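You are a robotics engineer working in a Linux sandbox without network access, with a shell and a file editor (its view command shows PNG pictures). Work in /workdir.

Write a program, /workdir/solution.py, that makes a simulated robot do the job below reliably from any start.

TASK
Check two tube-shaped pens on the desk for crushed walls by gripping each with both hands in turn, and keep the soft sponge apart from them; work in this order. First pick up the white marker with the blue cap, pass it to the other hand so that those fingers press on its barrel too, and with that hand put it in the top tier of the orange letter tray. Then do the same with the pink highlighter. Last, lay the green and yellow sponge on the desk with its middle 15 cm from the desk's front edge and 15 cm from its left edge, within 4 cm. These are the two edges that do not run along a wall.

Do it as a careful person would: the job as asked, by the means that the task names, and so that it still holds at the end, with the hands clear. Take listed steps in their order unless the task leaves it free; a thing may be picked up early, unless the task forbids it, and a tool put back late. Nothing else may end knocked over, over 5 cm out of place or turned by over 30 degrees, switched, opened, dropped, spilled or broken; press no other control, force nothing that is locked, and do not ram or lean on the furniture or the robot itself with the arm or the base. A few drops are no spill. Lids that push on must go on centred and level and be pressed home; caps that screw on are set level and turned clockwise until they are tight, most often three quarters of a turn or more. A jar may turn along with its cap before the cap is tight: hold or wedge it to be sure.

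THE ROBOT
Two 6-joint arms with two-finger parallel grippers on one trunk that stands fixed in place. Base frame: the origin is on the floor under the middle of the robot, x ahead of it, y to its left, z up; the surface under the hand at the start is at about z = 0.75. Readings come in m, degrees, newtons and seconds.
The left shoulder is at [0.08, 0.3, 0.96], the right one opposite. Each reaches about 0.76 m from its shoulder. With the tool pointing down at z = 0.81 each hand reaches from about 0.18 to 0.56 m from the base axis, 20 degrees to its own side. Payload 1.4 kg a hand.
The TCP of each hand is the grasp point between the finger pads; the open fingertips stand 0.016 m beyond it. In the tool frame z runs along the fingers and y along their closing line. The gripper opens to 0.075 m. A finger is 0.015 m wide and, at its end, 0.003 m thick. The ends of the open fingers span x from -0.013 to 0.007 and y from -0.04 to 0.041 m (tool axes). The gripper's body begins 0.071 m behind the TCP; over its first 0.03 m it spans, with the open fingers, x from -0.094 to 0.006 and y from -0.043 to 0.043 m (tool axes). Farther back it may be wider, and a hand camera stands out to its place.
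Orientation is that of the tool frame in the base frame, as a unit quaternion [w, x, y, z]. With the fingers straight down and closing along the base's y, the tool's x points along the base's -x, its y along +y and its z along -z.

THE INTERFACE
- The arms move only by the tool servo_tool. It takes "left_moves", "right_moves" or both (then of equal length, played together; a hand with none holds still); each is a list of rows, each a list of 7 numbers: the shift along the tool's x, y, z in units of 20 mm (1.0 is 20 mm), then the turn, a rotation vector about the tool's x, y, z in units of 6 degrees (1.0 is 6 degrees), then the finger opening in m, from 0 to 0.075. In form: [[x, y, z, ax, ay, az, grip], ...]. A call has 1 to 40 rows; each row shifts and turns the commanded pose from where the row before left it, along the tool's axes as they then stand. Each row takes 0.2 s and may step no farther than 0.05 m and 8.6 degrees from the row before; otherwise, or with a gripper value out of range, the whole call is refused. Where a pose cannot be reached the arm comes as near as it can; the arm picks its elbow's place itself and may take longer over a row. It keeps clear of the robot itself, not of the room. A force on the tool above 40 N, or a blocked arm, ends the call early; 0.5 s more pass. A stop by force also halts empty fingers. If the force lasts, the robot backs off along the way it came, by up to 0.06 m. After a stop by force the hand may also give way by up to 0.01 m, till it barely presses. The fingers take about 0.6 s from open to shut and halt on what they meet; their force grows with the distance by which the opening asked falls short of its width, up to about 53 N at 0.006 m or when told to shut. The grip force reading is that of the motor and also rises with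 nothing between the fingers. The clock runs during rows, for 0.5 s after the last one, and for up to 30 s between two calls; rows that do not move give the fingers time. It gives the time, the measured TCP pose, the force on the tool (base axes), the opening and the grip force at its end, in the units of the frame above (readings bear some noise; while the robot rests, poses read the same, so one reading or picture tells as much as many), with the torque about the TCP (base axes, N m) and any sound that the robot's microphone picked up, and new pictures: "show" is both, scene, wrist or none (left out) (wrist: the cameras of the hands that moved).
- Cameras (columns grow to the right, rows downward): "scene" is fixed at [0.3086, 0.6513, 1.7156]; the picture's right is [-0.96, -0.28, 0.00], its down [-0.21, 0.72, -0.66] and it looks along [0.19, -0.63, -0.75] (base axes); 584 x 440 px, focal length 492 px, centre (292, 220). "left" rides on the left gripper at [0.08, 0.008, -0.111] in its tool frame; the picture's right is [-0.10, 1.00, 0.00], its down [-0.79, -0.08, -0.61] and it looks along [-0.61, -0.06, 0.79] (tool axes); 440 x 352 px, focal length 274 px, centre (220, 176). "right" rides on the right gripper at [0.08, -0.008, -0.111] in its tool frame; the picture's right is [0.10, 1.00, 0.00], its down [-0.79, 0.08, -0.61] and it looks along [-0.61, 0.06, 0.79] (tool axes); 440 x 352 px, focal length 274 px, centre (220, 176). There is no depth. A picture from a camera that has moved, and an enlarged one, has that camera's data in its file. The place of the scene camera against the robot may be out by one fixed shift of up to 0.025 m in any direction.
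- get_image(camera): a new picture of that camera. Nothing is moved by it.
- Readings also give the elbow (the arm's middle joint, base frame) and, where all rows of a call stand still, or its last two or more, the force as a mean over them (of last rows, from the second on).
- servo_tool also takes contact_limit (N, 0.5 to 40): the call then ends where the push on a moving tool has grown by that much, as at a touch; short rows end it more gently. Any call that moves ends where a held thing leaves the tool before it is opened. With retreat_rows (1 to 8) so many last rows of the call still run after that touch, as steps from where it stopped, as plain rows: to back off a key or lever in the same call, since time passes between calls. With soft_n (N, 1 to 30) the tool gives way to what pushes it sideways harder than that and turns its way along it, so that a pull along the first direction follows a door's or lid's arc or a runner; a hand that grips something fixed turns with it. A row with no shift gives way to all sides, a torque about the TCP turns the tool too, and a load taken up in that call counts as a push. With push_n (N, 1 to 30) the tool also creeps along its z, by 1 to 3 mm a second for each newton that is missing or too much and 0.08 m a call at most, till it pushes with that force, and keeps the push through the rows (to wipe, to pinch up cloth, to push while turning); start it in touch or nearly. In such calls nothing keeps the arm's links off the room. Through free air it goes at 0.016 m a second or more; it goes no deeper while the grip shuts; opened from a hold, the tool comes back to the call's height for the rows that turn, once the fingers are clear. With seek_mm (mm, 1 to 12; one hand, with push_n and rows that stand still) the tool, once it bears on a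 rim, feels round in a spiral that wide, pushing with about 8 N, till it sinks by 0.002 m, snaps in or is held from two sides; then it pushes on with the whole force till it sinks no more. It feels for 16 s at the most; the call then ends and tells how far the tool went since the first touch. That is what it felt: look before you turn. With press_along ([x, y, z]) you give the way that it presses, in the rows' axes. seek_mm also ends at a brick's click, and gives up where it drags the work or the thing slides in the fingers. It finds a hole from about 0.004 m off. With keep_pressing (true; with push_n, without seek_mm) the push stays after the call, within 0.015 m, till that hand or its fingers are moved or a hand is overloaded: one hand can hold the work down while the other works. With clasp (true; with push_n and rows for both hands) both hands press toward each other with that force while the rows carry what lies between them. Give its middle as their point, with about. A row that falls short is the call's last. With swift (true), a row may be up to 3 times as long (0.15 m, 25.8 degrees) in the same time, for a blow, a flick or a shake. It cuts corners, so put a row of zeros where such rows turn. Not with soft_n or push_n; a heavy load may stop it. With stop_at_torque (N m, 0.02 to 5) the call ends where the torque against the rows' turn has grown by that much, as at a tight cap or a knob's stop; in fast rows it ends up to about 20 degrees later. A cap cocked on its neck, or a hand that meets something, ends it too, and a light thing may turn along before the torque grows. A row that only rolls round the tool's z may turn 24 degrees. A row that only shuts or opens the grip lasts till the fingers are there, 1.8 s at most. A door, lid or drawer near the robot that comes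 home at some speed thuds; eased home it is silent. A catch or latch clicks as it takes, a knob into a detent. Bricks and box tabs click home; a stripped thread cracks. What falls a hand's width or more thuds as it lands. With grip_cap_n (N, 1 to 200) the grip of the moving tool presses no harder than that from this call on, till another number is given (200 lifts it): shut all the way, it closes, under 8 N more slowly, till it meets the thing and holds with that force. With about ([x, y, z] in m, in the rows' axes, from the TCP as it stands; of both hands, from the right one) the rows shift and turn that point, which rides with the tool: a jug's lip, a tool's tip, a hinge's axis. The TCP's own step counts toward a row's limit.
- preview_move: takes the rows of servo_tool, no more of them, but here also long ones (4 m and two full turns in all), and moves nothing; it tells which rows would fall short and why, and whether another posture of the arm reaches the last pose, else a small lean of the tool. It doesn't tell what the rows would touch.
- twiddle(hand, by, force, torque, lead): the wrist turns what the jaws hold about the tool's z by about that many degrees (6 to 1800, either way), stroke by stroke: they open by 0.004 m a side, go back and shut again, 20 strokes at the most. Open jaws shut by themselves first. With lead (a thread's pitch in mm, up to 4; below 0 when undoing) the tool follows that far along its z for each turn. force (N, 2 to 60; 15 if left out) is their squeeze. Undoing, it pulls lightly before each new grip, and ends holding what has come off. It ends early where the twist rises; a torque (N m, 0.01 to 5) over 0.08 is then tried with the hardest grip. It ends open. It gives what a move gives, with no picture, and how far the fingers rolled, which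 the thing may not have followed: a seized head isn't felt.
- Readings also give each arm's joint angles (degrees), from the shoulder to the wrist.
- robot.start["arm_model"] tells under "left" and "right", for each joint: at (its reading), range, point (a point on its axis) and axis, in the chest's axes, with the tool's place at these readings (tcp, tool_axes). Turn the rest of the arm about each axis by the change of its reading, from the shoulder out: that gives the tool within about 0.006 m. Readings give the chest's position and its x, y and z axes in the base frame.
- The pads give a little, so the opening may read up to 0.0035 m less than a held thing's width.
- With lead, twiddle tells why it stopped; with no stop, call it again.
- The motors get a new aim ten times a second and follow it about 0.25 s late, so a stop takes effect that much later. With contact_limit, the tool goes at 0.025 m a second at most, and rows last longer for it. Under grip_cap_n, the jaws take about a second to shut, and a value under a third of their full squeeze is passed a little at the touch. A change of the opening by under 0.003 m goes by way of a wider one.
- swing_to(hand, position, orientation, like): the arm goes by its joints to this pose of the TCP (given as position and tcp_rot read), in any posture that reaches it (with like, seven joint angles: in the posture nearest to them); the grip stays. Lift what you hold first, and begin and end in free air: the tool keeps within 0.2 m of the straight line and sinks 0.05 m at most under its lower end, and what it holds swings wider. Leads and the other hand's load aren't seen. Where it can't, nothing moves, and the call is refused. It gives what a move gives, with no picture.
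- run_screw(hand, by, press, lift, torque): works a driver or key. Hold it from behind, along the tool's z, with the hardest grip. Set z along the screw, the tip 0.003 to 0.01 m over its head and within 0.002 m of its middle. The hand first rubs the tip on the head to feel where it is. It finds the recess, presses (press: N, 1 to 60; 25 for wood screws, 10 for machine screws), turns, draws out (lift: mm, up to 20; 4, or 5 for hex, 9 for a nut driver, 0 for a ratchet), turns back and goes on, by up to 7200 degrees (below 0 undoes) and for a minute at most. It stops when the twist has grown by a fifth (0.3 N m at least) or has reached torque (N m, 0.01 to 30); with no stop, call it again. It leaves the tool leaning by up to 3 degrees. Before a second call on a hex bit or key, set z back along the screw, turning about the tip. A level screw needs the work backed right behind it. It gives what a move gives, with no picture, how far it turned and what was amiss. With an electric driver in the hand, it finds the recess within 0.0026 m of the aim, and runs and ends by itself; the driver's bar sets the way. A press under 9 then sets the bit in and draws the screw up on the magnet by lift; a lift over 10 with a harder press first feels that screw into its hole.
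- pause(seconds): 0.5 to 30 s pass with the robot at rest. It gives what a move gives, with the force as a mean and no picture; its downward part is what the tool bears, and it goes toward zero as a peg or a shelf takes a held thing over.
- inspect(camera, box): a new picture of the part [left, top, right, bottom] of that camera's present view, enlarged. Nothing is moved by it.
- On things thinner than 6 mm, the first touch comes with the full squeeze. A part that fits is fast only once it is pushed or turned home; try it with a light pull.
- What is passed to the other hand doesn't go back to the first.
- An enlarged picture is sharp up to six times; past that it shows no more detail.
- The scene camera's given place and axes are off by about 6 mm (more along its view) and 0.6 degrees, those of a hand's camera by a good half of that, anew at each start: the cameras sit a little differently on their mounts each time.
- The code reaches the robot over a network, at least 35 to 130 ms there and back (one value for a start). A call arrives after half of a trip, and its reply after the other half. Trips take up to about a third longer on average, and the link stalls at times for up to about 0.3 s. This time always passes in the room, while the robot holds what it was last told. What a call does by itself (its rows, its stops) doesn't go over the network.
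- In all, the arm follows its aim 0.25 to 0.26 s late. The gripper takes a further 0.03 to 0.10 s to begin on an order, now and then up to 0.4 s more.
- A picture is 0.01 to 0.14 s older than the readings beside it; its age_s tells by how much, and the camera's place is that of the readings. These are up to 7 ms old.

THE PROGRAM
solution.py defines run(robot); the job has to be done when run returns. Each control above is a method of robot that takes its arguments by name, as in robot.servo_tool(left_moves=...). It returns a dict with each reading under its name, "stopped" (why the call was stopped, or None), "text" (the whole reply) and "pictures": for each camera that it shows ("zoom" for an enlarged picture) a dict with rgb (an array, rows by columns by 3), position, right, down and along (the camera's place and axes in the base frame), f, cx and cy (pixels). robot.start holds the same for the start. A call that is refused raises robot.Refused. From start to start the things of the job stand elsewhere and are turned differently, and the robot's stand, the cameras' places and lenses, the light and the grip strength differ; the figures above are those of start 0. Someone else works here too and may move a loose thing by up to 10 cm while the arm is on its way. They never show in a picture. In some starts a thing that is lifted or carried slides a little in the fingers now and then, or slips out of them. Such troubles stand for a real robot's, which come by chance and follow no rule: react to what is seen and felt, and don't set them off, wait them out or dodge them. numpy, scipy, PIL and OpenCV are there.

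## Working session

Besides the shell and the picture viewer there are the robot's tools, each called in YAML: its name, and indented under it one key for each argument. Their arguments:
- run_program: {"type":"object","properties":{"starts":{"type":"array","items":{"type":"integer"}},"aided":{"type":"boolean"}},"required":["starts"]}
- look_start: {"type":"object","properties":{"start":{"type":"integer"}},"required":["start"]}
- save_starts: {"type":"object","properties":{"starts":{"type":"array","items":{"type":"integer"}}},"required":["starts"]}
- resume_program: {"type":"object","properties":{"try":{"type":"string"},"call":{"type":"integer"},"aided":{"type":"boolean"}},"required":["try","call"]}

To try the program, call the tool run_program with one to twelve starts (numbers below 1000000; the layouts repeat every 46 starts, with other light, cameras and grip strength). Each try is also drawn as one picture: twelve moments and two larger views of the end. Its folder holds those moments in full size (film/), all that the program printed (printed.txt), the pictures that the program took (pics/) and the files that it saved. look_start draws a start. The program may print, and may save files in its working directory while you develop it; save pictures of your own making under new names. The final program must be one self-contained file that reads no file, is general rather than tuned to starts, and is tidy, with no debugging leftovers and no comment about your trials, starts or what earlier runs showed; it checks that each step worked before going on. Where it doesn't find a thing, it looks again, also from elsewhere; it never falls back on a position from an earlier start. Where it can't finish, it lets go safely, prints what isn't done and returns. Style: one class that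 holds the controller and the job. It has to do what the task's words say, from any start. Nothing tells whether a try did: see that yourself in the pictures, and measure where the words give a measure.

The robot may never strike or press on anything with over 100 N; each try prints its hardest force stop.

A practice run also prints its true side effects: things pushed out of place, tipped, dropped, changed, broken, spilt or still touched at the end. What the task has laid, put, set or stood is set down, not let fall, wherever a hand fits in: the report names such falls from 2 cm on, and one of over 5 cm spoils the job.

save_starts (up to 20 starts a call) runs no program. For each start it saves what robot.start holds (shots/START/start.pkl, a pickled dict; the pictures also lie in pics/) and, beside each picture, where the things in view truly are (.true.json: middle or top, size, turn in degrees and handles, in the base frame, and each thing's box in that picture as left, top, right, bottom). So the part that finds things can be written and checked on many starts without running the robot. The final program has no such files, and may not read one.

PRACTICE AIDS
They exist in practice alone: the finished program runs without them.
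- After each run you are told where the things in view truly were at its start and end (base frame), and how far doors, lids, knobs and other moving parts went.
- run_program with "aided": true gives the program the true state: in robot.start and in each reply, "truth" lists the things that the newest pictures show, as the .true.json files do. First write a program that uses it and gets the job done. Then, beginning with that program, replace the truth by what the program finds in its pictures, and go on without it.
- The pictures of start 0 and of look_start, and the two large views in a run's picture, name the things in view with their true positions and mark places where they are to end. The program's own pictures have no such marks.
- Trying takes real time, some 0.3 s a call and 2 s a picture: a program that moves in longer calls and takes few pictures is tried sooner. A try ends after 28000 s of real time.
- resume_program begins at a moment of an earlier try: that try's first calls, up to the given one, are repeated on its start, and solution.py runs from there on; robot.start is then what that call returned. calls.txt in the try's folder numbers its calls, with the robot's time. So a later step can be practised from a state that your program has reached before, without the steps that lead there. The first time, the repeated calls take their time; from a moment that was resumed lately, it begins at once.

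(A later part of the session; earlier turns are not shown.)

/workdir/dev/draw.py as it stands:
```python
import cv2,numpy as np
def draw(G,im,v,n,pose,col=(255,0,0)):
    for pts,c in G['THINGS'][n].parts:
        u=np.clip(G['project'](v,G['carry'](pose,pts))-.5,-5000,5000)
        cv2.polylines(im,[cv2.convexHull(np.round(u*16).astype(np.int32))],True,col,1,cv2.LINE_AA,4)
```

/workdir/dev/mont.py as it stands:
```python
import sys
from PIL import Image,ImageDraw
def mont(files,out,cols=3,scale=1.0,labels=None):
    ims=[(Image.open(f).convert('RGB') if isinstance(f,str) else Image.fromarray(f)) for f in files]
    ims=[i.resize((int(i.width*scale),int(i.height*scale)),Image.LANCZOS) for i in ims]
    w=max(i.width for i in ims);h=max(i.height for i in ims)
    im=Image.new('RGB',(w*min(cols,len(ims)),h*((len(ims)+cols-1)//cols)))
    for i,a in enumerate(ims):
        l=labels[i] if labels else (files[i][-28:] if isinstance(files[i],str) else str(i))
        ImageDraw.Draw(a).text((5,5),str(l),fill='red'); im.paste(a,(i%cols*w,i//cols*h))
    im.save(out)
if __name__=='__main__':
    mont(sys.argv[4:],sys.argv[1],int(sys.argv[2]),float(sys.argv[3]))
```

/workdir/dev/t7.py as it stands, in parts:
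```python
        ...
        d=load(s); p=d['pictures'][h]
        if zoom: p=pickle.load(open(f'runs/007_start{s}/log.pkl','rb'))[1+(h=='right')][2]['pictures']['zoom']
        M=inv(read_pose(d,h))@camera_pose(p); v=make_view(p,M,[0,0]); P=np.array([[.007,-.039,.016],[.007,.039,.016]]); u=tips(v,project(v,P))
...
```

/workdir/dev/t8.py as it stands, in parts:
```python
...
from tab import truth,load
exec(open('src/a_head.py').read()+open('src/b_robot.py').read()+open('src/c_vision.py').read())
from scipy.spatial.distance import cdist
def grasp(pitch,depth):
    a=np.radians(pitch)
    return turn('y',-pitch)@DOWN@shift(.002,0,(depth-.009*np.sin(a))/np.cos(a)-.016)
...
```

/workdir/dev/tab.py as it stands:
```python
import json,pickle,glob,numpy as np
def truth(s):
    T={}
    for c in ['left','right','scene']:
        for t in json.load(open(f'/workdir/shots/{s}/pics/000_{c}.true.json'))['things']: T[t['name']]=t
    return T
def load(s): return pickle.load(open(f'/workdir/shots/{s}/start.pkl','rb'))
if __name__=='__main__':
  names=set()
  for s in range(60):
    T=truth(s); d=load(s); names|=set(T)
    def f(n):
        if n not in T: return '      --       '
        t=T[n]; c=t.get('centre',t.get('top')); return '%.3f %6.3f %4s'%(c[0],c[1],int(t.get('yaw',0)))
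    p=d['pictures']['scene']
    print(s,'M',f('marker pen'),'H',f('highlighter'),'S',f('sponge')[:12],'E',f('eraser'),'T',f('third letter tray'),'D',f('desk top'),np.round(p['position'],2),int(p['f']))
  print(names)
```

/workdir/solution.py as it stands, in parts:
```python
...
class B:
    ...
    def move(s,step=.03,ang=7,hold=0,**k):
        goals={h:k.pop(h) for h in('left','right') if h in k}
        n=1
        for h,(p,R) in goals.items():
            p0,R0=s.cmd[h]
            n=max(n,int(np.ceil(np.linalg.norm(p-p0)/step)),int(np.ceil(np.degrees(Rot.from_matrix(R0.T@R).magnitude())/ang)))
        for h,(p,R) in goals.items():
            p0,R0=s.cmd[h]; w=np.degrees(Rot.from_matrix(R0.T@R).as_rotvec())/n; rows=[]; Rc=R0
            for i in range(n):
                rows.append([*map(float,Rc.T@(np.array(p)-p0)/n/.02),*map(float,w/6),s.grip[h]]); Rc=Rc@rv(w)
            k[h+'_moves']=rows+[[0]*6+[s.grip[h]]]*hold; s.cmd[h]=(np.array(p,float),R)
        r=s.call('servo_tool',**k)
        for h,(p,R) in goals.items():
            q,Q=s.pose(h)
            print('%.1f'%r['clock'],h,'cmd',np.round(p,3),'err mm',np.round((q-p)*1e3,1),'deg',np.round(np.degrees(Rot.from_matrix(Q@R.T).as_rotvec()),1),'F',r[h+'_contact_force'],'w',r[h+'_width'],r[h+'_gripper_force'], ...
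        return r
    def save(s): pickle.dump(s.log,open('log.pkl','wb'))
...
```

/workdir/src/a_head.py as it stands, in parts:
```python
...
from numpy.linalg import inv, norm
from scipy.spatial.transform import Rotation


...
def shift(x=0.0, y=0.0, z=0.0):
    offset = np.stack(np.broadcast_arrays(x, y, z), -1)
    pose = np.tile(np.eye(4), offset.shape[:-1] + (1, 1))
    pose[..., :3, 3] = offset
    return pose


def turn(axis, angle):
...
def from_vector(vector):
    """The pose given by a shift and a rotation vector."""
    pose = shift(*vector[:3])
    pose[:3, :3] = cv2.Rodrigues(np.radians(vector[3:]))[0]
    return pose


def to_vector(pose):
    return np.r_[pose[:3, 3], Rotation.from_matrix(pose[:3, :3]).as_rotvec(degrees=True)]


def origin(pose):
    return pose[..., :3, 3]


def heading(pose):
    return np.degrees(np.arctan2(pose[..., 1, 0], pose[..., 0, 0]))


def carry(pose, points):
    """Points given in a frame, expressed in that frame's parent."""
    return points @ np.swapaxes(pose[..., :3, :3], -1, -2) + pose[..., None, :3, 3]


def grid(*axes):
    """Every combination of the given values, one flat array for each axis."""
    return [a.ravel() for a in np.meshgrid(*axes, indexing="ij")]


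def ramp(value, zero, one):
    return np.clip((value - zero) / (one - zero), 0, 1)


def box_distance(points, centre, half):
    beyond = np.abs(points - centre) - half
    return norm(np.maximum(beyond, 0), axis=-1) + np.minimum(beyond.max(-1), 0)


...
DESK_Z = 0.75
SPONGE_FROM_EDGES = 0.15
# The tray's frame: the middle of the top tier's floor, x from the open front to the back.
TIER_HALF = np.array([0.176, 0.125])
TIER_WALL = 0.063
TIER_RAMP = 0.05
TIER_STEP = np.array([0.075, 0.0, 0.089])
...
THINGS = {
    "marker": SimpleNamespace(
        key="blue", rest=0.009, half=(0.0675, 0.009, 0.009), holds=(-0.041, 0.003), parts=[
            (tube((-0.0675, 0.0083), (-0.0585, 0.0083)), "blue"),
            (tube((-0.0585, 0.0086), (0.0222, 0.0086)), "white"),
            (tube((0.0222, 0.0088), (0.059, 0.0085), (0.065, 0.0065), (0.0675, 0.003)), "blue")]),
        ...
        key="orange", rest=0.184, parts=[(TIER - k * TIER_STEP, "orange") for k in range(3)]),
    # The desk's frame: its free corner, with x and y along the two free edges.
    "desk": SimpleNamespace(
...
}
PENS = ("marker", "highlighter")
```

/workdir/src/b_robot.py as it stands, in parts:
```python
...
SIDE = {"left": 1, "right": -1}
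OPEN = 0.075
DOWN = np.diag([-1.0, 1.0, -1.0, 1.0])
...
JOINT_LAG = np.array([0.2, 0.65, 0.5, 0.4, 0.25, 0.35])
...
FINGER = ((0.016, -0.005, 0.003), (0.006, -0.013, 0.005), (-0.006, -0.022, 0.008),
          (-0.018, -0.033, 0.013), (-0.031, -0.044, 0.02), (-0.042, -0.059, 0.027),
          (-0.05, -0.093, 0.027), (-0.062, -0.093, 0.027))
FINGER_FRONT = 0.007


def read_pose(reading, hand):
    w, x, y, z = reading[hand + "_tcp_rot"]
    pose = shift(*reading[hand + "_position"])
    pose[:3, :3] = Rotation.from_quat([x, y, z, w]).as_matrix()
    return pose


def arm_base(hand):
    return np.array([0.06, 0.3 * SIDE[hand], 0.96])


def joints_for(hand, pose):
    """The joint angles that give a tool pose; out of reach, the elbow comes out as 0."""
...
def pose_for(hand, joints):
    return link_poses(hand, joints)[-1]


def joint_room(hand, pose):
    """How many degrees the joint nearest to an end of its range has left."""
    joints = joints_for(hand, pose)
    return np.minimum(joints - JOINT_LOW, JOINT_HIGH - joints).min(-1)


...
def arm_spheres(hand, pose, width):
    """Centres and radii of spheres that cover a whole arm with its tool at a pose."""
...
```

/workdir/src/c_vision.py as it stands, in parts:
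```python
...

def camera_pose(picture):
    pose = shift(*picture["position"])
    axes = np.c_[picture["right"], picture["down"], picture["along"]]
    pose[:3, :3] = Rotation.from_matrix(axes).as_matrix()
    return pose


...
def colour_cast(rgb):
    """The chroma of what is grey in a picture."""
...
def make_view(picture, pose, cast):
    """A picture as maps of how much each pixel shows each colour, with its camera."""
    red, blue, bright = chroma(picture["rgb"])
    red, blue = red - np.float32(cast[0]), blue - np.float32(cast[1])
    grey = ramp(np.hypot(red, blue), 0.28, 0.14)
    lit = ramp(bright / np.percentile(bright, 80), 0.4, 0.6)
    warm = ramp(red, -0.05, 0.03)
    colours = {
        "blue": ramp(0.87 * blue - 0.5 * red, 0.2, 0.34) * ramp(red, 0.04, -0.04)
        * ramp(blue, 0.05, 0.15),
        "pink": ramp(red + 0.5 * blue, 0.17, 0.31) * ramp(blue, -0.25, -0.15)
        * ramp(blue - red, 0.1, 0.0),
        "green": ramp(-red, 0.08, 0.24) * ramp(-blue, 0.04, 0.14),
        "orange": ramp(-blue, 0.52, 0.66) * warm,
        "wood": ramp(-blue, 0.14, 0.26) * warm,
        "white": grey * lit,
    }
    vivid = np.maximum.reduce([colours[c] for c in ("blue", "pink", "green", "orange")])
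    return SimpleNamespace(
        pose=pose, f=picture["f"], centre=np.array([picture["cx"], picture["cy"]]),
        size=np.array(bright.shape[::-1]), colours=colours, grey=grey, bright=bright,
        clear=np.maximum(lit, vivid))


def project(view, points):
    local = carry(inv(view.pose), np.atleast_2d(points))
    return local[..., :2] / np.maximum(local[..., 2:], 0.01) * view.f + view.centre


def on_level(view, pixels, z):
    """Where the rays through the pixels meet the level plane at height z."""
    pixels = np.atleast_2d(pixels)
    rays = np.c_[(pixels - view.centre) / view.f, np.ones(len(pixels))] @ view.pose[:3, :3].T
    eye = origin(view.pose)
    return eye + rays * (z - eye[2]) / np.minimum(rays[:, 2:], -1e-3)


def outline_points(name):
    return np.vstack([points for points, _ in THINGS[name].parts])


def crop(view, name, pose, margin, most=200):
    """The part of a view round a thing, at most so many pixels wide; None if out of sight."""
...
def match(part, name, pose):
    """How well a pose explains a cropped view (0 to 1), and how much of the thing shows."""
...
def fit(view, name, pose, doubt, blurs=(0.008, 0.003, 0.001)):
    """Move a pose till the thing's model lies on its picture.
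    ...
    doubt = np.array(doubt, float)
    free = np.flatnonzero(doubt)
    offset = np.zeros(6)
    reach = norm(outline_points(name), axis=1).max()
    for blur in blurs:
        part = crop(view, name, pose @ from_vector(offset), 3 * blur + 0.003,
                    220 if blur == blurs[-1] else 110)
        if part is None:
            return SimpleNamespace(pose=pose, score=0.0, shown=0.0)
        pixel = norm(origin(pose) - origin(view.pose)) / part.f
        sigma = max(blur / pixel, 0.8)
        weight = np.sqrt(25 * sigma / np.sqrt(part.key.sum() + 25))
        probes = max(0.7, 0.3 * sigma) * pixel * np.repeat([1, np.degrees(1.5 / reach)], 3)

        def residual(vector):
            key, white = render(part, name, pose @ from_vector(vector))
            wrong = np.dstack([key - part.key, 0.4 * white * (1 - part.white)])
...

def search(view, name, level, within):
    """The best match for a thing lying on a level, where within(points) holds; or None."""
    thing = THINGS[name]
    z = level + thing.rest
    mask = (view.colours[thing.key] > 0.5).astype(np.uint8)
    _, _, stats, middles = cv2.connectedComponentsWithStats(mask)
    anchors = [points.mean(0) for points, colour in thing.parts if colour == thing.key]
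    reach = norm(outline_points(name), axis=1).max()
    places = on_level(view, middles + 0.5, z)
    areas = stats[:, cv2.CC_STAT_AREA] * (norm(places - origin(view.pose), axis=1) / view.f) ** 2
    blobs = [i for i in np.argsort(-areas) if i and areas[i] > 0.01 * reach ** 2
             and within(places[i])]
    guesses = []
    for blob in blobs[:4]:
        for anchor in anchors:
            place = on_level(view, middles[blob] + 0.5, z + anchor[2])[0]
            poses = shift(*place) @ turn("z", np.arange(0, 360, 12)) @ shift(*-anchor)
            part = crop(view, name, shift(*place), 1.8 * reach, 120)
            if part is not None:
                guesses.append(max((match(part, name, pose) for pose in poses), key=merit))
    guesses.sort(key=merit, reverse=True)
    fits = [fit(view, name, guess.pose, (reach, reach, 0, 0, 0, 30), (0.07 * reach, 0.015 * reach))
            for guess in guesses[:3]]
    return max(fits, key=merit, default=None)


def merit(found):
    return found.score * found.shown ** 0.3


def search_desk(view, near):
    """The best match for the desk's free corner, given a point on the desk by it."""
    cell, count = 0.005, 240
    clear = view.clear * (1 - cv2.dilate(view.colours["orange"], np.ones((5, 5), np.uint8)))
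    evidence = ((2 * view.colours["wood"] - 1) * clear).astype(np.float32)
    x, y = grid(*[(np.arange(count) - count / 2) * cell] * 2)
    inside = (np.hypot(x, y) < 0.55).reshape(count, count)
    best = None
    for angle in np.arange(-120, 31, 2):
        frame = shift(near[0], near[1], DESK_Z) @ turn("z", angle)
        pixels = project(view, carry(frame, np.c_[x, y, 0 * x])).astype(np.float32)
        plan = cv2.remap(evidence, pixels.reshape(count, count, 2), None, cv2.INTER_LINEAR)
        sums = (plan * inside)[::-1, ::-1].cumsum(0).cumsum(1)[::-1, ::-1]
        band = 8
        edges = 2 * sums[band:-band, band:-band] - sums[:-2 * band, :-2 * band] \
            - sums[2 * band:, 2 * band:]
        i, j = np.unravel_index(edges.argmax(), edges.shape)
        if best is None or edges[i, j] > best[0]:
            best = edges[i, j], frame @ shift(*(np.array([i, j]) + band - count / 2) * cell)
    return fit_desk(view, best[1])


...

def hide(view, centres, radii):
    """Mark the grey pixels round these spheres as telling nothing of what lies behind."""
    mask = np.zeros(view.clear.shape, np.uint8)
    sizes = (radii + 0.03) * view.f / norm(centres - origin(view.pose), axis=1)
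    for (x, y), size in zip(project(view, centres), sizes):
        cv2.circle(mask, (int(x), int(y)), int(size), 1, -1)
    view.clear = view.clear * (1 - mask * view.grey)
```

```bash
cd /workdir && python - <<'EOF'
import re
a=open('src/a_head.py').read()
a=a.replace("from scipy.spatial.transform import Rotation\n","from scipy.spatial.distance import cdist\nfrom scipy.spatial.transform import Rotation\n")
a=a.replace("TIER_HALF = np.array([0.176, 0.125])","TIER_HALF = np.array([0.178, 0.127])")
a=a[:a.index("    # The desk's frame")]+'''}
PENS = ("marker", "highlighter")


def tray_boxes(tray):
    """The tray's floors and walls as (pose, half size, whether things are laid on it)."""
    (x, y), z = TIER_HALF, TIER_WALL / 2
    slope = turn("y", -np.degrees(np.arctan2(TIER_WALL, TIER_RAMP)))
    parts = [(shift(z=-0.002), (x, y, 0.002), True), (shift(x, 0, z), (0.002, y, z), False)]
    for side in (0.002 - y, y - 0.002):
        parts += [(shift(TIER_RAMP / 2, side, z), (x - TIER_RAMP / 2, 0.003, z), False),
                  (shift(TIER_RAMP / 2 - x, side, z) @ slope, (0.04, 0.003, 0.004), False)]
    return [(tray @ shift(*-k * TIER_STEP) @ pose, half, bears)
            for k in range(3) for pose, half, bears in parts]


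def filling(name):
    """Rows of x, y, z and radius of spheres that fill a pen or the sponge."""
    x, y, radius = THINGS[name].half
    return np.array([[u, v, 0, radius] for u in np.linspace(radius - x, x - radius, 9)
                     for v in {radius - y, y - radius}])
'''
a=a.replace('''def carry(pose, points):''','''def levelled(pose):
    return shift(*origin(pose)) @ turn("z", heading(pose))


def carry(pose, points):''')
open('src/a_head.py','w').write(a)

b=open('src/b_robot.py').read()
b=b.replace('''FINGER_FRONT = 0.007
''','''FINGER_FRONT = 0.007
TRUNK = [(shift(0.01, 0, 0.83), (0.11, 0.42, 0.07), False),
         (shift(0, 0, 1.3), (0.05, 0.05, 0.45), False)]
''')
b+='''

def grasp(pitch, depth):
    """The tool's pose on a thing that lies along x, with the fingertips a depth under its axis.

    With a pitch, the fingers point ahead along x and the camera comes down behind them.
    """
    angle = np.radians(pitch)
    past = (depth - 0.009 * np.sin(angle)) / np.cos(angle)
    return turn("y", -pitch) @ DOWN @ shift(0.002, 0, past - FINGER[0][0])


def parked(hand, swing):
    """The tool's pose with the arm folded up and swung out to its side."""
    return pose_for(hand, [swing * SIDE[hand], -34, 114, 54, 0, 0])
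'''
open('src/b_robot.py','w').write(b)

c=open('src/c_vision.py').read()
c=c.replace('''"orange": ramp(-blue, 0.52, 0.66) * warm,''','''"orange": np.maximum(ramp(-blue, 0.52, 0.66) * warm,
                             ramp(red, 0.22, 0.28) * ramp(-blue, 0.2, 0.3)),''')
c=c.replace('''    vivid = np.maximum.reduce([colours[c] for c in ("blue", "pink", "green", "orange")])
''','''    vivid = np.maximum.reduce([colours[c] for c in colours if c != "white"])
''')
i=c.index('def search(view'); j=c.index('def merit')
c=c[:i]+'''def search(view, name, tray=None):
    """The best match for a thing lying on the desk or, if its pose is given, in the tray."""
    thing = THINGS[name]
    mask = (view.colours[thing.key] > 0.5).astype(np.uint8)
    _, _, stats, middles = cv2.connectedComponentsWithStats(mask)
    anchors = [points.mean(0) for points, colour in thing.parts if colour == thing.key]
    reach = norm(outline_points(name), axis=1).max()
    blobs = []
    for area, pixel in zip(stats[1:, cv2.CC_STAT_AREA], middles[1:] + 0.5):
        if area >= 6:
            z = thing.rest + ground(view, pixel, thing.rest, tray)
            place = on_level(view, pixel, z)[0]
            size = np.sqrt(area) * norm(place - origin(view.pose)) / view.f
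            if size > 0.1 * reach and place[0] > 0.05 and norm(place[:2]) < 1.2:
                blobs.append((size, pixel, z))
    guesses = []
    for _, pixel, z in sorted(blobs, key=lambda blob: -blob[0])[:5]:
        for anchor in anchors:
            place = on_level(view, pixel, z + anchor[2])[0]
            poses = shift(*place) @ turn("z", np.arange(0, 360, 12)) @ shift(*-anchor)
            part = crop(view, name, shift(*place), 1.8 * reach, 120)
            if part is not None:
                guesses += sorted((match(part, name, pose) for pose in poses), key=merit)[-2:]
    fits = [fit(view, name, guess.pose, (reach, reach, 0, 0, 0, 30), (0.07 * reach, 0.015 * reach))
            for guess in sorted(guesses, key=merit)[-4:]]
    return max(fits, key=merit, default=NOTHING)


def ground(view, pixel, rest, tray):
    """The height of what a thing seen at a pixel lies on: a tier's floor or the desk."""
    for tier in range(0 if tray is None else 3):
        floor = tray @ shift(*-tier * TIER_STEP)
        place = carry(inv(floor), on_level(view, pixel, floor[2, 3] + rest))[0]
        if (np.abs(place[:2]) < TIER_HALF).all():
            return floor[2, 3]
    return DESK_Z


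'''+c[j:]
i=c.index('def search_desk'); j=c.index('def hide')
c=c[:i]+'''def search_desk(views, near):
    """The desk's free corner, with x along its front edge and y along its left edge.

    It is the right angle, open away from the robot, that takes in all the wood seen round
    a point on the desk and as little else as may be. Near views count for more than far ones.
    """
    cell, count = 0.005, 220
    x, y = grid(*[(np.arange(count) - count // 2) * cell] * 2)
    points = np.c_[near[0] + x, near[1] + y, np.full(x.shape, DESK_Z)]
    evidence = np.full((count, count), -0.01, np.float32)
    for view in views:
        covers = np.maximum.reduce([view.colours[thing.key] for thing in THINGS.values()])
        bare = view.clear * (1 - cv2.dilate(covers, np.ones((5, 5), np.uint8)))
        votes = ((1.3 * view.colours["wood"] - 0.3) * bare).astype(np.float32)
        pixels = project(view, points).astype(np.float32).reshape(count, count, 2)
        weights = norm(points - origin(view.pose), axis=1) ** -3 * (np.hypot(x, y) < 0.54)
        evidence += cv2.remap(votes, pixels, None, cv2.INTER_LINEAR) * weights.reshape(count, -1)
    corners = []
    for angle in np.arange(-110, 21):
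        spin = cv2.getRotationMatrix2D((count // 2, count // 2), -angle, 1)
        sums = cv2.warpAffine(evidence, spin, (count, count))[::-1, ::-1].cumsum(0).cumsum(1)
        at = count - 1 - count // 2 - np.array(np.unravel_index(sums.argmax(), sums.shape))
        corner = shift(near[0], near[1], DESK_Z) @ turn("z", angle) @ shift(*at * cell)
        corners.append((sums.max(), corner))
    return max(corners, key=lambda corner: corner[0])[1]


def true_mount(view):
    """A hand camera's pose on its tool, corrected by where it shows the open fingertips.

    The view's pose is the given mount. Returns None where the tips don't stand out.
    """
    tips = np.array([[0.0076, -0.039, 0.018], [0.0076, 0.039, 0.018]])
    half = int(0.075 * view.f)
    rows = []
    for left, top in project(view, tips).astype(int) - half:
        window = view.bright[top:top + 2 * half, left:left + 2 * half]
        dark = window < (np.percentile(window[-3:], 15) + np.median(window[:half])) / 2
        dark = cv2.morphologyEx(dark.astype(np.uint8), cv2.MORPH_OPEN, np.ones((3, 3), np.uint8))
        _, labels = cv2.connectedComponents(dark)
        ys, xs = np.nonzero(labels == np.bincount(labels[-1], minlength=2)[1:].argmax() + 1)
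        if not len(ys) or ys.min() == 0:
            return None
        pixel = [left + xs[ys < ys.min() + 0.011 * view.f].mean() + 0.5, top + ys.min()]
        rows.append(np.c_[np.eye(2), (view.centre - pixel) / view.f])
    misses = np.concatenate([row @ tip for row, tip in zip(rows, carry(inv(view.pose), tips))])
    offset = np.linalg.lstsq(np.vstack(rows), misses, rcond=None)[0]
    if norm(np.vstack(rows) @ offset - misses) > 0.0012 or norm(offset) > 0.016:
        return None
    return view.pose @ shift(*offset)


'''+c[j:]
c=c.replace('''def camera_pose(picture):''','''NOTHING = SimpleNamespace(pose=None, score=0.0, shown=0.0)


def camera_pose(picture):''')
c=c.replace('''            return SimpleNamespace(pose=pose, score=0.0, shown=0.0)''','''            return NOTHING''')
c=c[:c.index('def hide')]+'''def hide(view, centres, radii):
    """Mark the grey pixels within these spheres as telling nothing of what lies behind."""
    mask = np.zeros(view.clear.shape, np.uint8)
    depths = carry(inv(view.pose), centres)[:, 2]
    for (x, y), depth, radius in zip(project(view, centres), depths, radii):
        if depth > radius:
            cv2.circle(mask, (int(x), int(y)), int(radius * view.f / depth), 1, -1)
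    view.clear = view.clear * (1 - mask * view.grey)
'''
open('src/c_vision.py','w').write(c)
EOF
cat > dev/t3.py <<'EOF'
import sys,time,pickle; sys.path.insert(0,'/workdir/dev')
from tab import truth,load
from mont import mont
exec(open('src/a_head.py').read()+open('src/b_robot.py').read()+open('src/c_vision.py').read())
from draw import *
NM={'marker':'marker pen','highlighter':'highlighter','sponge':'sponge','tray':'third letter tray'}
out=[];S=[int(a) for a in sys.argv[1:]] or range(60)
for s in S:
    d=load(s); T=truth(s); p=d['pictures']['scene']; v=make_view(p,camera_pose(p),colour_cast(p['rgb'])); line='%2d'%s; im=p['rgb'].copy(); t0=time.time()
    for h in SIDE:
        c,r=arm_spheres(h,read_pose(d,h),.075); hide(v,c,r+.03)
    im[v.clear<.5]//=2
    F={};ref=None
    for n in ['tray','marker','highlighter','sponge']:
        f=search(v,n,F['tray'].pose if F else None)
        if f.pose is None: line+=' %s none'%n[0]; continue
        F[n]=f;t=T[NM[n]]; e=(origin(f.pose)-t.get('centre',t.get('top')))[:2]*1e3
        if 'corners' in t:
            c=np.array(t['corners'])[:,:2]; k=max([c[1]-c[0],c[2]-c[1]],key=norm); ey=(heading(f.pose)-np.degrees(np.arctan2(k[1],k[0]))+90)%180-90
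        else: ey=(heading(f.pose)-t['yaw']-90*(n=='tray')+180)%360-180
        if ref is None: ref=e
        else: e=e-ref
        if norm(e)>(20 if n!='tray' else 35) or abs(ey)>(8 if n!='tray' else 2) or merit(f)<.6: line+=' | %s %4d %4d %4d %.2f %.2f'%(n[0],*e,ey,f.score,f.shown)
        draw(globals(),im,v,n,f.pose)
    f=search_desk([v],np.mean([origin(F[n].pose) for n in F if n!='tray'],0))
    line+=' | desk %.2f %.2f %.0f'%(*(origin(f)[:2]-ref/1e3),heading(f))
    if 'desk top' in T:
        t=T['desk top']; D=shift(*t['top'])@turn('z',t['yaw']-.4)@shift(-1.207/2,-.981/2); line+=' e %d %d'%tuple(1e3*(origin(inv(D)@shift(*-ref/1e3)@f@shift(.15,.15))[:2]-.15))
    print(line,flush=True); out.append(im)
mont(out[:9],'v/a.png',3,labels=list(S))
EOF
time python dev/t3.py
```

```text
 0 | desk 0.10 -0.29 -45 e -12 -15
 1 | desk 0.11 -0.24 -44
 2 | h   -9  -17 -179 0.71 0.89 | desk 0.12 -0.24 -44
 3 | m   -7    4    0 0.62 0.53 | desk 0.14 -0.19 -45 e -10 -8
 4 | m   -1    6    0 0.66 0.60 | desk 0.15 -0.17 -46 e -15 3
 5 | m    0   -1    0 0.68 0.51 | desk 0.10 -0.23 -44 e -8 -14
 6 | desk 0.14 -0.18 -46
 7 | desk 0.10 -0.23 -45
 8 | desk 0.11 -0.22 -46
 9 | m   -1    3    0 0.69 0.58 | desk 0.11 -0.29 -45 e -13 -3
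10 | desk 0.11 -0.22 -46
11 | h  -23   -4   -1 0.80 0.97 | desk 0.13 -0.20 -45 e -8 -26
12 | m   -4    5    0 0.59 0.51 | desk 0.08 -0.25 -45 e -11 0
13 | desk 0.15 -0.18 -45 e -8 2
14 | m    1    2    0 0.64 0.59 | desk 0.11 -0.29 -45 e -9 0
15 | desk 0.08 -0.26 -45
16 | desk 0.14 -0.19 -47
17 | desk 0.12 -0.30 -45
18 | desk 0.10 -0.29 -45 e -12 -12
19 | desk 0.14 -0.19 -45 e -12 -14
20 | t  -37  -13  124 0.78 0.96 | m   52   10    0 0.69 0.56 | h   50    9   -1 0.84 0.90 | s   50   10    0 0.98 0.64 | desk 0.20 -0.24 -45 e 15 39
21 | h  -12  -20    0 0.83 0.97 | desk 0.13 -0.21 -45 e 0 -33
22 | m   38  -79 -168 0.54 0.61 | desk 0.21 -0.53 20 e 56 -9
23 | m    0   -6    0 0.64 0.62 | h  -15   -7  179 0.71 0.90 | desk 0.11 -0.23 -45
24 | desk 0.23 -0.13 -2
25 | desk 0.14 -0.20 -45
26 | desk 0.11 -0.30 -45 e -3 -10
27 | m    1   -3    0 0.66 0.56 | desk 0.08 -0.27 -44 e -1 -9
28 | desk 0.14 -0.19 -45
29 | desk 0.14 -0.26 -45 e -8 -11
30 | desk 0.11 -0.22 -46
31 | m   -3  -11    0 0.70 0.55 | desk 0.14 -0.20 -45
32 | desk 0.14 -0.24 -49
33 | m   81  -35  163 0.17 0.61 | desk 0.12 -0.28 -46 e -6 0
34 | desk 0.44 -0.23 0
35 | desk 0.16 -0.20 -45
36 | desk 0.15 -0.20 -44 e 0 -13
37 | desk 0.07 -0.33 -45 e -10 -11
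38 | desk 0.16 -0.19 -45
39 | desk 0.10 -0.22 -47
40 | t    2   39    0 0.97 1.00 | desk 0.15 -0.18 -46 e -7 -4
41 | desk 0.07 -0.26 -45
42 | desk 0.13 -0.19 -47
43 | h   -2   -9   -4 0.68 0.49 | desk 0.06 -0.27 -45 e -10 -21
44 | desk 0.11 -0.30 -45
45 | h  -20    0    1 0.75 0.98 | desk 0.10 -0.22 -47 e -13 -18
46 | desk 0.11 -0.29 -45 e -11 -3
47 | desk 0.12 -0.24 -44
48 | h  -20   -8  179 0.71 0.89 | desk 0.11 -0.23 -45
49 | m    0    0    0 0.68 0.62 | desk 0.15 -0.19 -45 e -7 -6
50 | desk 0.15 -0.18 -45 e -2 0
51 | m    5    3    0 0.65 0.46 | desk 0.12 -0.22 -44 e -4 0
52 | desk 0.14 -0.18 -47
53 | t   21  -34    0 0.94 0.82 m none | desk 0.30 0.05 -110 e -22 97
54 m none | desk 0.11 -0.24 -44 e 3 -20
55 | m    4    0   -1 0.45 0.59 | desk 0.11 -0.31 -46 e 5 -16
56 | desk 0.11 -0.22 -46
57 | desk 0.15 -0.19 -46
58 | m   -6    5   -1 0.67 0.61 | desk 0.07 -0.25 -45 e -18 -3
59 | desk 0.13 -0.19 -46
real	0m36.027s
user	0m51.714s
sys	0m0.192s
```

```bash
cd /workdir && python - <<'EOF'
c=open('src/c_vision.py').read()
c=c.replace('''        for anchor in anchors:
            place = on_level(view, pixel''','''        for anchor in np.unique([*anchors, np.mean(anchors, 0)], axis=0):
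            place = on_level(view, pixel''')
c=c.replace("def search_desk(views, near):","def search_desk(views, near, angles):").replace("for angle in np.arange(-110, 21):","for angle in angles:")
open('src/c_vision.py','w').write(c)
EOF
cat > src/d_job.py <<'EOF'


# ------------------------------------------------------------------ the job

ATTEMPTS = 6
PEN_OPENING = 0.04
TAKE_PITCH, TAKE_DEPTH = 46, 0.015
SURE = 0.5


class PenCheck:
    """The controller and the job. A step that fails raises RuntimeError and is tried again."""

    def __init__(self, robot):
        self.robot = robot
        self.reading = robot.start
        self.aim = {hand: self.pose(hand) for hand in SIDE}
        self.opening = dict.fromkeys(SIDE, OPEN)
        pictures = robot.start["pictures"]
        self.cast = {hand: colour_cast(pictures[hand]["rgb"][-28:, 150:300]) for hand in SIDE}
        self.cast["scene"] = colour_cast(pictures["scene"]["rgb"])
        self.mount = {hand: inv(self.pose(hand)) @ camera_pose(pictures[hand]) for hand in SIDE}
        self.unchecked = set(SIDE)
        self.scene = make_view(pictures["scene"], camera_pose(pictures["scene"]), self.cast["scene"])
        self.where = {}
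        self.desk = None
        self.giver = self.taker = None
        self.load = None
        self.passed = set()

    def run(self):
        self.survey()
        for pen in PENS:
            self.persist(self.check_pen, pen)
        self.measure_desk()
        self.persist(self.lay_sponge)
        for hand in SIDE:
            self.stand_aside(hand)

    def persist(self, step, *arguments):
        for attempt in range(ATTEMPTS):
            try:
                return step(*arguments)
            except RuntimeError as trouble:
                print(f"{step.__name__}: {trouble}")
                if attempt == ATTEMPTS - 1:
                    raise

    # Steps

    def survey(self):
        for hand in SIDE:
            self.check_mount(hand, self.robot.start)
            self.line(hand, parked(hand, 0), step=0.03)
        for hand in SIDE:
            self.stand_aside(hand)
        view = self.view("scene")
        self.find("tray")
        for name in (*PENS, "sponge"):
            found = search(view, name, self.where["tray"])
            if merit(found) > SURE:
                self.where[name] = found.pose
        self.desk_views = [view]
        self.desk = search_desk([view], (0.4, 0), heading(self.where["tray"]) - np.arange(60, 121))
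        self.taker, self.giver = sorted(SIDE, key=lambda hand: -SIDE[hand] * self.where["tray"][1, 3])

    def check_pen(self, pen):
        if self.load is None:
            self.pick(pen, self.giver, "give")
        if self.load.hand == self.giver:
            self.hand_over(pen)
        self.put_in_tray(pen)

    def grasps(self, name, use):
        """Tool poses on a thing, in its own frame, that suit a use; and a cost for each."""
        thing = THINGS[name]
        pitches = np.arange(0, 46, 5)
        if name == "sponge":
            flip, pitch = grid([0, 180], pitches)
            return turn("z", flip) @ grasp(pitch, 0.011), 2e-4 * pitch
        depth = thing.rest - 0.001
        if use == "give":
            flip, pitch = np.array([(0, 0), (0, 8), (0, 15), (180, 15), (180, 22), (180, 30), (180, 38)]).T
            cost = 3e-4 * np.abs(pitch - flip / 6)
            return shift(thing.holds[1]) @ turn("z", flip) @ grasp(pitch, depth), cost
        along, flip, pitch = grid(np.linspace(-0.05, 0.05, 11), [0, 180], pitches)
        return shift(along) @ turn("z", flip) @ grasp(pitch, depth), 0.1 * np.abs(along)

    def pick(self, name, hand, use):
        width = OPEN if name == "sponge" else PEN_OPENING
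        grasps, costs = self.grasps(name, use)
        self.find(name)
        chosen = None
        for _ in range(4):
            scores = self.rate(hand, self.where[name] @ grasps, width, name) - costs
            if scores.max() == -np.inf:
                raise RuntimeError(f"no way to grip the {name}")
            goal = self.where[name] @ grasps[scores.argmax()]
            if chosen is not None and scores[chosen] > scores.max() - 0.005 and self.near(hand, shift(z=0.07) @ self.where[name] @ grasps[chosen], 0.05, 20):
                break
            chosen = scores.argmax()
            self.opening[hand] = OPEN
            self.travel(hand, shift(z=0.07) @ goal)
            found = search(self.view(hand), name, self.where["tray"])
            if merit(found) < SURE:
                raise RuntimeError(f"the {name} isn't under the hand")
            self.where[name] = found.pose
        self.opening[hand] = width
        for height in (0.04, 0.0):
            self.settle(hand, shift(z=height) @ self.where[name] @ grasps[chosen])
            found = fit(self.view(hand), name, self.where[name], (0.02, 0.02, 0.006, 0, 3, 15))
            if merit(found) < SURE:
                self.line(hand, shift(z=0.07 - height) @ self.aim[hand])
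                raise RuntimeError(f"the {name} has moved")
            hold = shift(grasps[chosen][0, 3])
            self.where[name] = levelled(found.pose @ hold) @ inv(hold)
        self.settle(hand, self.where[name] @ grasps[chosen])
        self.grip(hand, 0.045 if name == "sponge" else 0.0)
        self.load = SimpleNamespace(name=name, hand=hand, pose=inv(grasps[chosen]))
        del self.where[name]
        self.line(hand, shift(z=0.045) @ self.aim[hand])
        self.check_load()

    def check_load(self):
        load = self.load
        found = fit(self.view(load.hand), load.name, self.pose(load.hand) @ load.pose, (0.01, 0.001, 0.004, 0, 8, 1))
        if self.reading[load.hand + "_width"] < 0.008:
            self.load = None
            raise RuntimeError(f"the {load.name} isn't in the hand")
        if merit(found) > SURE:
            load.pose = inv(self.pose(load.hand)) @ found.pose

    def hand_over(self, pen):
        giver, taker = self.giver, self.taker
        x, y, z, yaw, roll, apart = grid([0.36, 0.42], [-0.2, -0.12, 0.0, 0.1], [0.81, 0.84, 0.88], np.arange(-180, 180, 15),
                                         np.arange(-75, 76, 15), [-100, 100])
        pens = shift(x, y, z) @ turn("z", yaw) @ turn("x", roll)
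        on_pen = shift(THINGS[pen].holds[0]) @ turn("x", apart)
        stages = shift([-0.03, 0, 0], 0, [0.07, 0.03, 0]) @ grasp(TAKE_PITCH, TAKE_DEPTH)
        gives = pens @ inv(self.load.pose)
        takes = (pens @ on_pen)[:, None] @ stages
        room = np.minimum.reduce([joint_room(giver, gives), joint_room(giver, gives @ shift(z=-0.06)),
                                  joint_room(taker, takes).min(1)])
        inside = origin(inv(self.desk) @ pens)[:, :2].min(1)
        bonus = 4e-4 * np.minimum(room, 25) + 0.1 * np.minimum(inside, 0.15) - 0.1 * z
        best, best_score = None, -np.inf
        for i in np.argsort(-bonus):
            if room[i] > 6 and bonus[i] + 0.02 > best_score:
                gap = min(self.clearance(giver, gives[i:i + 1], PEN_OPENING)[0] - 0.005,
                          self.clearance(taker, takes[i], 0.045, other=gives[i]).min())
                if gap > 0.005 and bonus[i] + min(gap, 0.02) > best_score:
                    best, best_score = i, bonus[i] + min(gap, 0.02)
        if best is None:
            raise RuntimeError("no room to pass the pen")
        self.travel(giver, gives[best])
        self.check_load()
        seen = self.pose(giver) @ self.load.pose
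        self.opening[taker] = OPEN
        self.travel(taker, seen @ on_pen[best] @ stages[0])
        for stage, doubt in zip(stages[[1, 2, 2]], (0.01, 0.004, 0.003)):
            found = fit(self.view(taker), pen, seen, (doubt, doubt, doubt, 0, 500 * doubt, 500 * doubt))
            if merit(found) > SURE:
                seen = found.pose
            self.opening[taker] = 0.045
            self.settle(taker, seen @ on_pen[best] @ stage)
        self.grip(taker, 0.0)
        if not 0.01 < self.reading[taker + "_width"] < 0.021:
            self.grip(taker, 0.045)
            self.line(taker, seen @ on_pen[best] @ stages[0])
            raise RuntimeError("the second hand missed the pen")
        self.load = SimpleNamespace(name=pen, hand=taker, pose=inv(shift(THINGS[pen].holds[0]) @ stages[-1]))
        self.passed.add(pen)
        self.grip(giver, 0.036)
        self.line(giver, self.aim[giver] @ shift(z=-0.06))
        self.check_load()
        self.stand_aside(giver)

    def put_in_tray(self, pen):
        tray = self.find("tray")
        u, v, yaw, roll = grid(np.arange(-0.12, 0.03, 0.01), np.arange(-0.06, 0.061, 0.01), np.arange(-90, 31, 10), np.arange(-30, 31, 10))
        places = shift(u, v) @ turn("z", yaw) @ turn("x", roll)
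        front = carry(places, filling(pen)[:, :3])[..., 0].min(1) + TIER_HALF[0]
        self.set_down(tray @ places, 1e-4 * np.abs(roll) - 0.2 * np.minimum(front, 0.08), tray[2, 3])

    def set_down(self, places, costs, level):
        hand, name = self.load.hand, self.load.name
        width = OPEN if name == "sponge" else 0.034
        tools = places @ inv(self.load.pose)
        keep = joint_room(hand, tools) > 0
        tools, costs = tools[keep], costs[keep]
        centres, radii, low = self.spheres(hand, tools, width)
        tools = shift(z=level + 0.002 - (centres[..., 2] - radii)[:, low].min(1)) @ tools
        scores = self.rate(hand, tools, width, lift=0.04) - costs
        if not len(scores) or scores.max() == -np.inf:
            raise RuntimeError(f"no way to set the {name} down")
        goal = tools[scores.argmax()]
        self.travel(hand, shift(z=0.035) @ goal)
        self.check_load()
        self.view("scene", "tray")
        self.settle(hand, shift(z=0.015) @ goal)
        self.line(hand, shift(z=-0.02) @ self.aim[hand], step=0.004, contact_limit=6)
        self.where[name] = levelled(self.pose(hand) @ self.load.pose)
        self.load = None
        self.grip(hand, width)
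        self.line(hand, shift(z=0.04) @ goal)
        self.view(hand)
        self.stand_aside(hand)
        self.find(name)

    def measure_desk(self):
        pass

    def lay_sponge(self):
        if self.load is None:
            self.pick("sponge", self.giver, "lay")
        yaw = np.arange(0, 360, 10)
        self.set_down(self.desk @ shift(SPONGE_FROM_EDGES, SPONGE_FROM_EDGES, 0.016) @ turn("z", yaw), 0.0 * yaw, DESK_Z)

    # Seeing

    def check_mount(self, hand, reply):
        if hand in self.unchecked and self.reading[hand + "_width"] > OPEN - 0.0005:
            mount = true_mount(make_view(reply["pictures"][hand], self.mount[hand], self.cast[hand]))
            if mount is not None:
                self.mount[hand] = mount
                self.unchecked.remove(hand)

    def view(self, camera, name=None):
        """A new view; with a name, enlarged round where that thing was seen last."""
        if name is None:
            reply = self.robot.get_image(camera=camera)
            self.check_mount(camera, reply)
            picture = reply["pictures"][camera]
        else:
            pixels = project(self.scene, carry(self.where[name], outline_points(name)))
            low = np.clip(pixels.min(0) - 45, 0, self.scene.size - 45)
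            high = np.clip(pixels.max(0) + 45, 45, self.scene.size)
            picture = self.robot.inspect(camera=camera, box=[int(n) for n in (*low, *high)])["pictures"]["zoom"]
        pose = self.scene.pose if camera == "scene" else self.pose(camera) @ self.mount[camera]
        view = make_view(picture, pose, self.cast[camera])
        if camera == "scene":
            for hand in SIDE:
                centres, radii = arm_spheres(hand, self.pose(hand), self.reading[hand + "_width"])
                hide(view, centres[radii > 0.03], radii[radii > 0.03] + 0.03)
        return view

    def find(self, name):
        tray = None if name == "tray" else self.where["tray"]
        for look in range(2):
            if look:
                for hand in SIDE:
                    self.stand_aside(hand)
            found = search(self.view("scene"), name, tray)
            if merit(found) > 0.25:
                self.where[name] = found.pose
                found = search(self.view("scene", name), name, tray)
                if merit(found) > SURE:
                    self.where[name] = found.pose
                    return found.pose
        raise RuntimeError(f"the {name} wasn't found")

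    # Planning

    def spheres(self, hand, poses, width):
        """Spheres that cover an arm and its load, and which of them may come down on a surface."""
        centres, radii = arm_spheres(hand, poses, width)
        low = radii < 0.007
        if self.load and self.load.hand == hand:
            rows = filling(self.load.name)
            centres = np.concatenate([centres, carry(poses @ self.load.pose, rows[:, :3])], -2)
            radii, low = np.r_[radii, rows[:, 3]], np.r_[low, [True] * len(rows)]
        return centres, radii, low

    def clearance(self, hand, poses, width, skip=None, give=0.0, other=None):
        """How near an arm comes to anything, for each tool pose."""
        centres, radii, low = self.spheres(hand, poses, width)
        boxes = [(shift(z=DESK_Z - 1), (9, 9, 1), True)]
        for name, pose in self.where.items():
            if name != skip:
                boxes += tray_boxes(pose) if name == "tray" else [(pose, THINGS[name].half, False)]
        gaps = [(box_distance(carry(inv(pose), centres), 0, half) - radii + give * bears * low).min(-1)
                for pose, half, bears in boxes]
        outer = norm(centres - arm_base(hand), axis=-1) > 0.1
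        gaps += [np.where(outer, box_distance(carry(inv(pose), centres), 0, half) - radii, 1).min(-1)
                 for pose, half, _ in TRUNK]
        partner = "left" if hand == "right" else "right"
        others, sizes = arm_spheres(partner, self.pose(partner) if other is None else other,
                                    max(self.reading[partner + "_width"], 0.036))
        gaps.append([((cdist(own, others) - sizes).min(1) - radii).min() for own in centres])
        return np.min(gaps, 0)

    def rate(self, hand, poses, width, skip=None, lift=0.07):
        """How good tool poses are to work at, by clearance and room in the joints."""
        room = np.minimum(joint_room(hand, poses), joint_room(hand, shift(z=lift) @ poses))
        scores = np.full(len(poses), -np.inf)
        able = room > 3
        if able.any():
            gap = self.clearance(hand, poses[able], width, skip, give=0.04)
            scores[able] = np.where(gap > 0.002, np.minimum(gap, 0.03) + 4e-4 * np.minimum(room[able], 20), -np.inf)
        return scores

    def routes(self, hand, goal):
        """Ways to a pose, as lists of joint angles, the plainer ones first."""
        start = self.pose(hand)
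        first, last = joints_for(hand, start), joints_for(hand, goal)
        yield [first, last]

        def vias(pose):
            inward = np.r_[(arm_base(hand) - origin(pose))[:2], 0]
            back, up = grid([0, 0.06, 0.13, 0.2], [0, 0.05, 0.1, 0.17, 0.25])
            poses = shift(*np.outer(inward / norm(inward), back)) @ shift(z=up) @ pose
            return joints_for(hand, poses[(joint_room(hand, poses) > 0) | (back + up == 0)])

        ways = [[first, a, b, last] for a in vias(start) for b in vias(goal)]
        yield from sorted(ways, key=lambda way: norm(np.diff(origin(pose_for(hand, way)), axis=0), axis=1).sum())

    # Moving

    def pose(self, hand):
        return read_pose(self.reading, hand)

    def near(self, hand, goal, distance, angle):
        miss = to_vector(inv(goal) @ self.pose(hand))
        return norm(miss[:3]) < distance and norm(miss[3:]) < angle

    def play(self, hand, poses, **options):
        """Lead a hand through the poses, one row for each. Tells whether it ran to the end."""
        rows = []
        for pose in poses:
            step = to_vector(inv(self.aim[hand]) @ pose) / np.repeat([0.02, 6], 3)
            rows.append([*step.tolist(), self.opening[hand]])
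            self.aim[hand] = pose
        for first in range(0, len(rows), 40):
            self.reading = self.robot.servo_tool(**{hand + "_moves": rows[first:first + 40]}, **options)
            if self.reading["stopped"]:
                self.aim[hand] = self.pose(hand)
                return False
        return True

    def grip(self, hand, opening):
        self.opening[hand] = opening
        self.play(hand, [self.aim[hand]] * 3)

    def line(self, hand, goal, step=0.012, **options):
        return self.play(hand, between([self.aim[hand], goal], step), **options)

    def settle(self, hand, goal):
        """Go straight to a pose, leading each joint by as much as friction holds it back."""
        wanted = joints_for(hand, goal)
        for attempt in range(4):
            if self.near(hand, goal, 0.002, 1.5):
                break
            now = joints_for(hand, self.pose(hand))
            lag, way = joints_for(hand, self.aim[hand]) - now, wanted - now
            same = (np.abs(way) < 0.12) | ((lag * way > 0) & (attempt > 0))
            self.line(hand, pose_for(hand, wanted + np.where(same, lag, 0.8 * np.sign(way) * JOINT_LAG)))

    def travel(self, hand, goal):
        """Go to a pose in free air by a way that keeps clear of everything known."""
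        width = max(self.opening[hand], self.reading[hand + "_width"])
        ends = self.clearance(hand, np.array([self.pose(hand), goal]), width)
        best = None
        for way in self.routes(hand, goal):
            joints = np.vstack([np.linspace(a, b, int(norm(b - a) / 5) + 2)[1:] for a, b in zip(way, way[1:]) if norm(b - a) > 0])
            poses = pose_for(hand, joints)
            away = cdist(origin(poses), [origin(self.pose(hand)), origin(goal)])
            need = np.minimum((ends - 0.003 + 0.1 * away).min(1), 0.035)
            short = (need - self.clearance(hand, poses, width)).max()
            if best is None or short < best[0]:
                best = short, poses
            if short <= 0:
                break
        if best[0] > 0.015:
            raise RuntimeError("no free way for the arm")
        if not self.play(hand, between([self.aim[hand], *best[1]], 0.04)):
            raise RuntimeError(f"the arm was stopped: {self.reading['stopped']}")


def run(robot):
    PenCheck(robot).run()
EOF
python - <<'EOF'
a=open('/workdir/src/a_head.py').read()
a=a.replace('''def origin(pose):''','''def between(poses, step):
    """Poses that lead straight from each of these to the next, a step or 8 degrees at a time."""
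    path = []
    for start, end in zip(poses, poses[1:]):
        way = to_vector(inv(start) @ end)
        count = int(max(norm(way[:3]) / step, norm(way[3:]) / 8)) + 1
        path += [start @ from_vector(way * (k + 1) / count) for k in range(count)]
    return path


def origin(pose):''')
open('/workdir/src/a_head.py','w').write(a)
EOF
cat > dev/tail.py <<'EOF'


# ======== development build only: log every call for offline replay
import pickle as _pickle
class _Proxy:
    def __init__(s, robot):
        s._r = robot; s.start = robot.start; s.Refused = robot.Refused; s.log = [("start", {}, s._strip(robot.start))]
    def _strip(s, r):
        return {**r, "pictures": {c: {k: v for k, v in p.items() if k != "rgb"} for c, p in r.get("pictures", {}).items()}}
    def __getattr__(s, n):
        def f(**k):
            r = getattr(s._r, n)(**k); s.log.append((n, k, s._strip(r))); return r
        return f
_run = run
def run(robot):
    p = _Proxy(robot)
    try:
        _run(p)
    finally:
        _pickle.dump(p.log, open("log.pkl", "wb"))
EOF
cat > dev/build.sh <<'EOF'
#!/bin/bash
cd /workdir
cat src/a_head.py src/b_robot.py src/c_vision.py src/d_job.py > solution.py
[ "$1" = final ] || cat dev/tail.py $2 >> solution.py
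python -c "import ast;ast.parse(open('solution.py').read())"
EOF
chmod +x dev/build.sh
cat > dev/replay.py <<'EOF'
"""replay.py RUN [from to] : re-run the run's own solution.py against its log, tracing; draws fits into v/fits"""
import sys,os,time,pickle,glob,traceback; sys.path.insert(0,'/workdir/dev')
import numpy as np,cv2
from PIL import Image
from draw import draw
from mont import mont
NM={'marker':'marker pen','highlighter':'highlighter','sponge':'sponge','tray':'third letter tray'}
np.set_printoptions(precision=1,suppress=True,linewidth=200)
class End(BaseException): pass
class Fake:
    class Refused(Exception): pass
    def __init__(s,d):
        s.d=d; s.log=pickle.load(open(d+'/log.pkl','rb')); s.i=0; s.T={}; s.start=s.get(0); s.on=None
    def get(s,i):
        r=s.log[i][2]; r={**r,'pictures':{c:{**p,'rgb':np.array(Image.open('%s/pics/%03d_%s.png'%(s.d,i,c)).convert('RGB'))} for c,p in r['pictures'].items()}}
        for c,p in r['pictures'].items(): s.pic=p; s.cam=c
        if r['pictures']: s.T={t['name']:t for t in r.get('truth',[]) or []}
        return r
    def __getattr__(s,n):
        def f(**k):
            s.i+=1
            if s.i>=len(s.log) or s.log[s.i][0]!=n: raise End('end/diverged at %d %s'%(s.i,n))
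            r=s.get(s.i)
            if s.on: s.on(n,k,r)
            return r
        return f
def replay(d,lo=0,hi=9999,src=None,moves=True,quiet=False):
    code=open(src or d+'/solution.py').read().split('# ======== development')[0]; G={}; exec(code,G)
    R=Fake(d); fits=[]; C=G['PenCheck']; depth=[0]; ev=[]
    def say(*a):
        if lo<=R.i<=hi and not quiet: print('%3d'%R.i,*a)
    def wrapv(fn):
        f0=G[fn]
        def f(view,name,*a,**k):
            depth[0]+=1; t0=time.time(); r=f0(view,name,*a,**k); depth[0]-=1
            if depth[0]==0:
                line='  %s %s %s s%.2f v%.2f'%(fn,R.cam,name[:4],r.score,r.shown); im=R.pic['rgb'].copy(); im[view.clear<.5]//=2; e=None
                if r.pose is not None:
                    draw(G,im,view,name,r.pose); t=R.T.get(NM[name])
                    if fn=='fit': line+=' d %s'%(G['to_vector'](np.linalg.inv(a[0])@r.pose)*[1e3,1e3,1e3,1,1,1]).round().astype(int)
                    else: line+=' at %s %d'%((r.pose[:3,3]*1e3).astype(int),G['heading'](r.pose))
                    if t: e=(r.pose[:3,3]-t.get('centre',t.get('top')))*1e3; line+=' err %s'%e.round().astype(int)+(' %d'%((G['heading'](r.pose)-t['yaw']-90*(name=='tray')+180)%360-180) if 'yaw' in t else '')
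                say(line); ev.append((R.i,fn,R.cam,name,r,e))
                if lo<=R.i<=hi: fits.append((R.i,im))
            return r
        G[fn]=f
    wrapv('fit');wrapv('search')
    def wrapm(m):
        f0=getattr(C,m)
        def f(self,*a,**k):
            say(m,*[x for x in a if isinstance(x,(str,float))]); ev.append((R.i,m,a)); return f0(self,*a,**k)
        f.__name__=m; setattr(C,m,f)
    for m in('pick','hand_over','put_in_tray','set_down','measure_desk','lay_sponge','relay'):
        if hasattr(C,m): wrapm(m)
    job=C(R); last=[time.time()]
    def on(n,k,r):
        if R.i>hi: raise End('')
        dt=time.time()-last[0]; last[0]=time.time()
        if n=='servo_tool' and (moves or r['stopped']):
            for h in('left','right'):
                if h+'_moves' in k:
                    p=G['read_pose'](r,h); who=[f.name for f in traceback.extract_stack() if f.filename=='<string>']; who=[w for w in who if w not in('run','persist','play')][-2:]
                    say('%s %s n%d %s lag %s F%s w%.1f/%d'%('.'.join(who),h[0],len(k[h+'_moves']),(p[:3,3]*1e3).round().astype(int),((p-job.aim[h])[:3,3]*1e3).round().astype(int),np.round(r[h+'_contact_force']).astype(int),r[h+'_width']*1e3,r[h+'_gripper_force']),r['stopped'] or '','cpu %.1f'%dt if dt>1.5 else '')
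    R.on=on; G['print']=lambda *a:say('PRINT',*a)
    try: job.run()
    except End as e: say(e)
    except Exception: traceback.print_exc()
    return dict(G=G,job=job,fits=fits,R=R,ev=ev)
if __name__=='__main__':
    a=sys.argv[1:]; mv='-m' in a; a=[x for x in a if x!='-m']
    d=sorted(glob.glob('/workdir/runs/*'+a[0]))[-1]
    o=replay(d,*map(int,a[1:3]),moves=mv)
    os.makedirs('/workdir/v/fits',exist_ok=True)
    for f in glob.glob('/workdir/v/fits/*'): os.remove(f)
    for i,im in o['fits']: Image.fromarray(im).resize((440,int(440*im.shape[0]/im.shape[1]))).save('/workdir/v/fits/%03d.png'%i)
EOF
sed -i 's/^ATTEMPTS = 6/ATTEMPTS = 2/' src/d_job.py; dev/build.sh dev; python - <<'EOF'
import sys; sys.path.insert(0,'dev')
exec(open('solution.py').read())
print(np.round(parked('left',0),3), joints_for('left',shift(.3,.3,1.08)@turn('y',-45)@DOWN))
EOF
```

```text
[[-0.695  0.     0.719  0.324]
 [ 0.     1.     0.     0.3  ]
 [-0.719  0.    -0.695  1.024]
 [ 0.     0.     0.     1.   ]] [  0.         -34.474365   100.31686754  69.15749746  -0.
  -0.        ]
```

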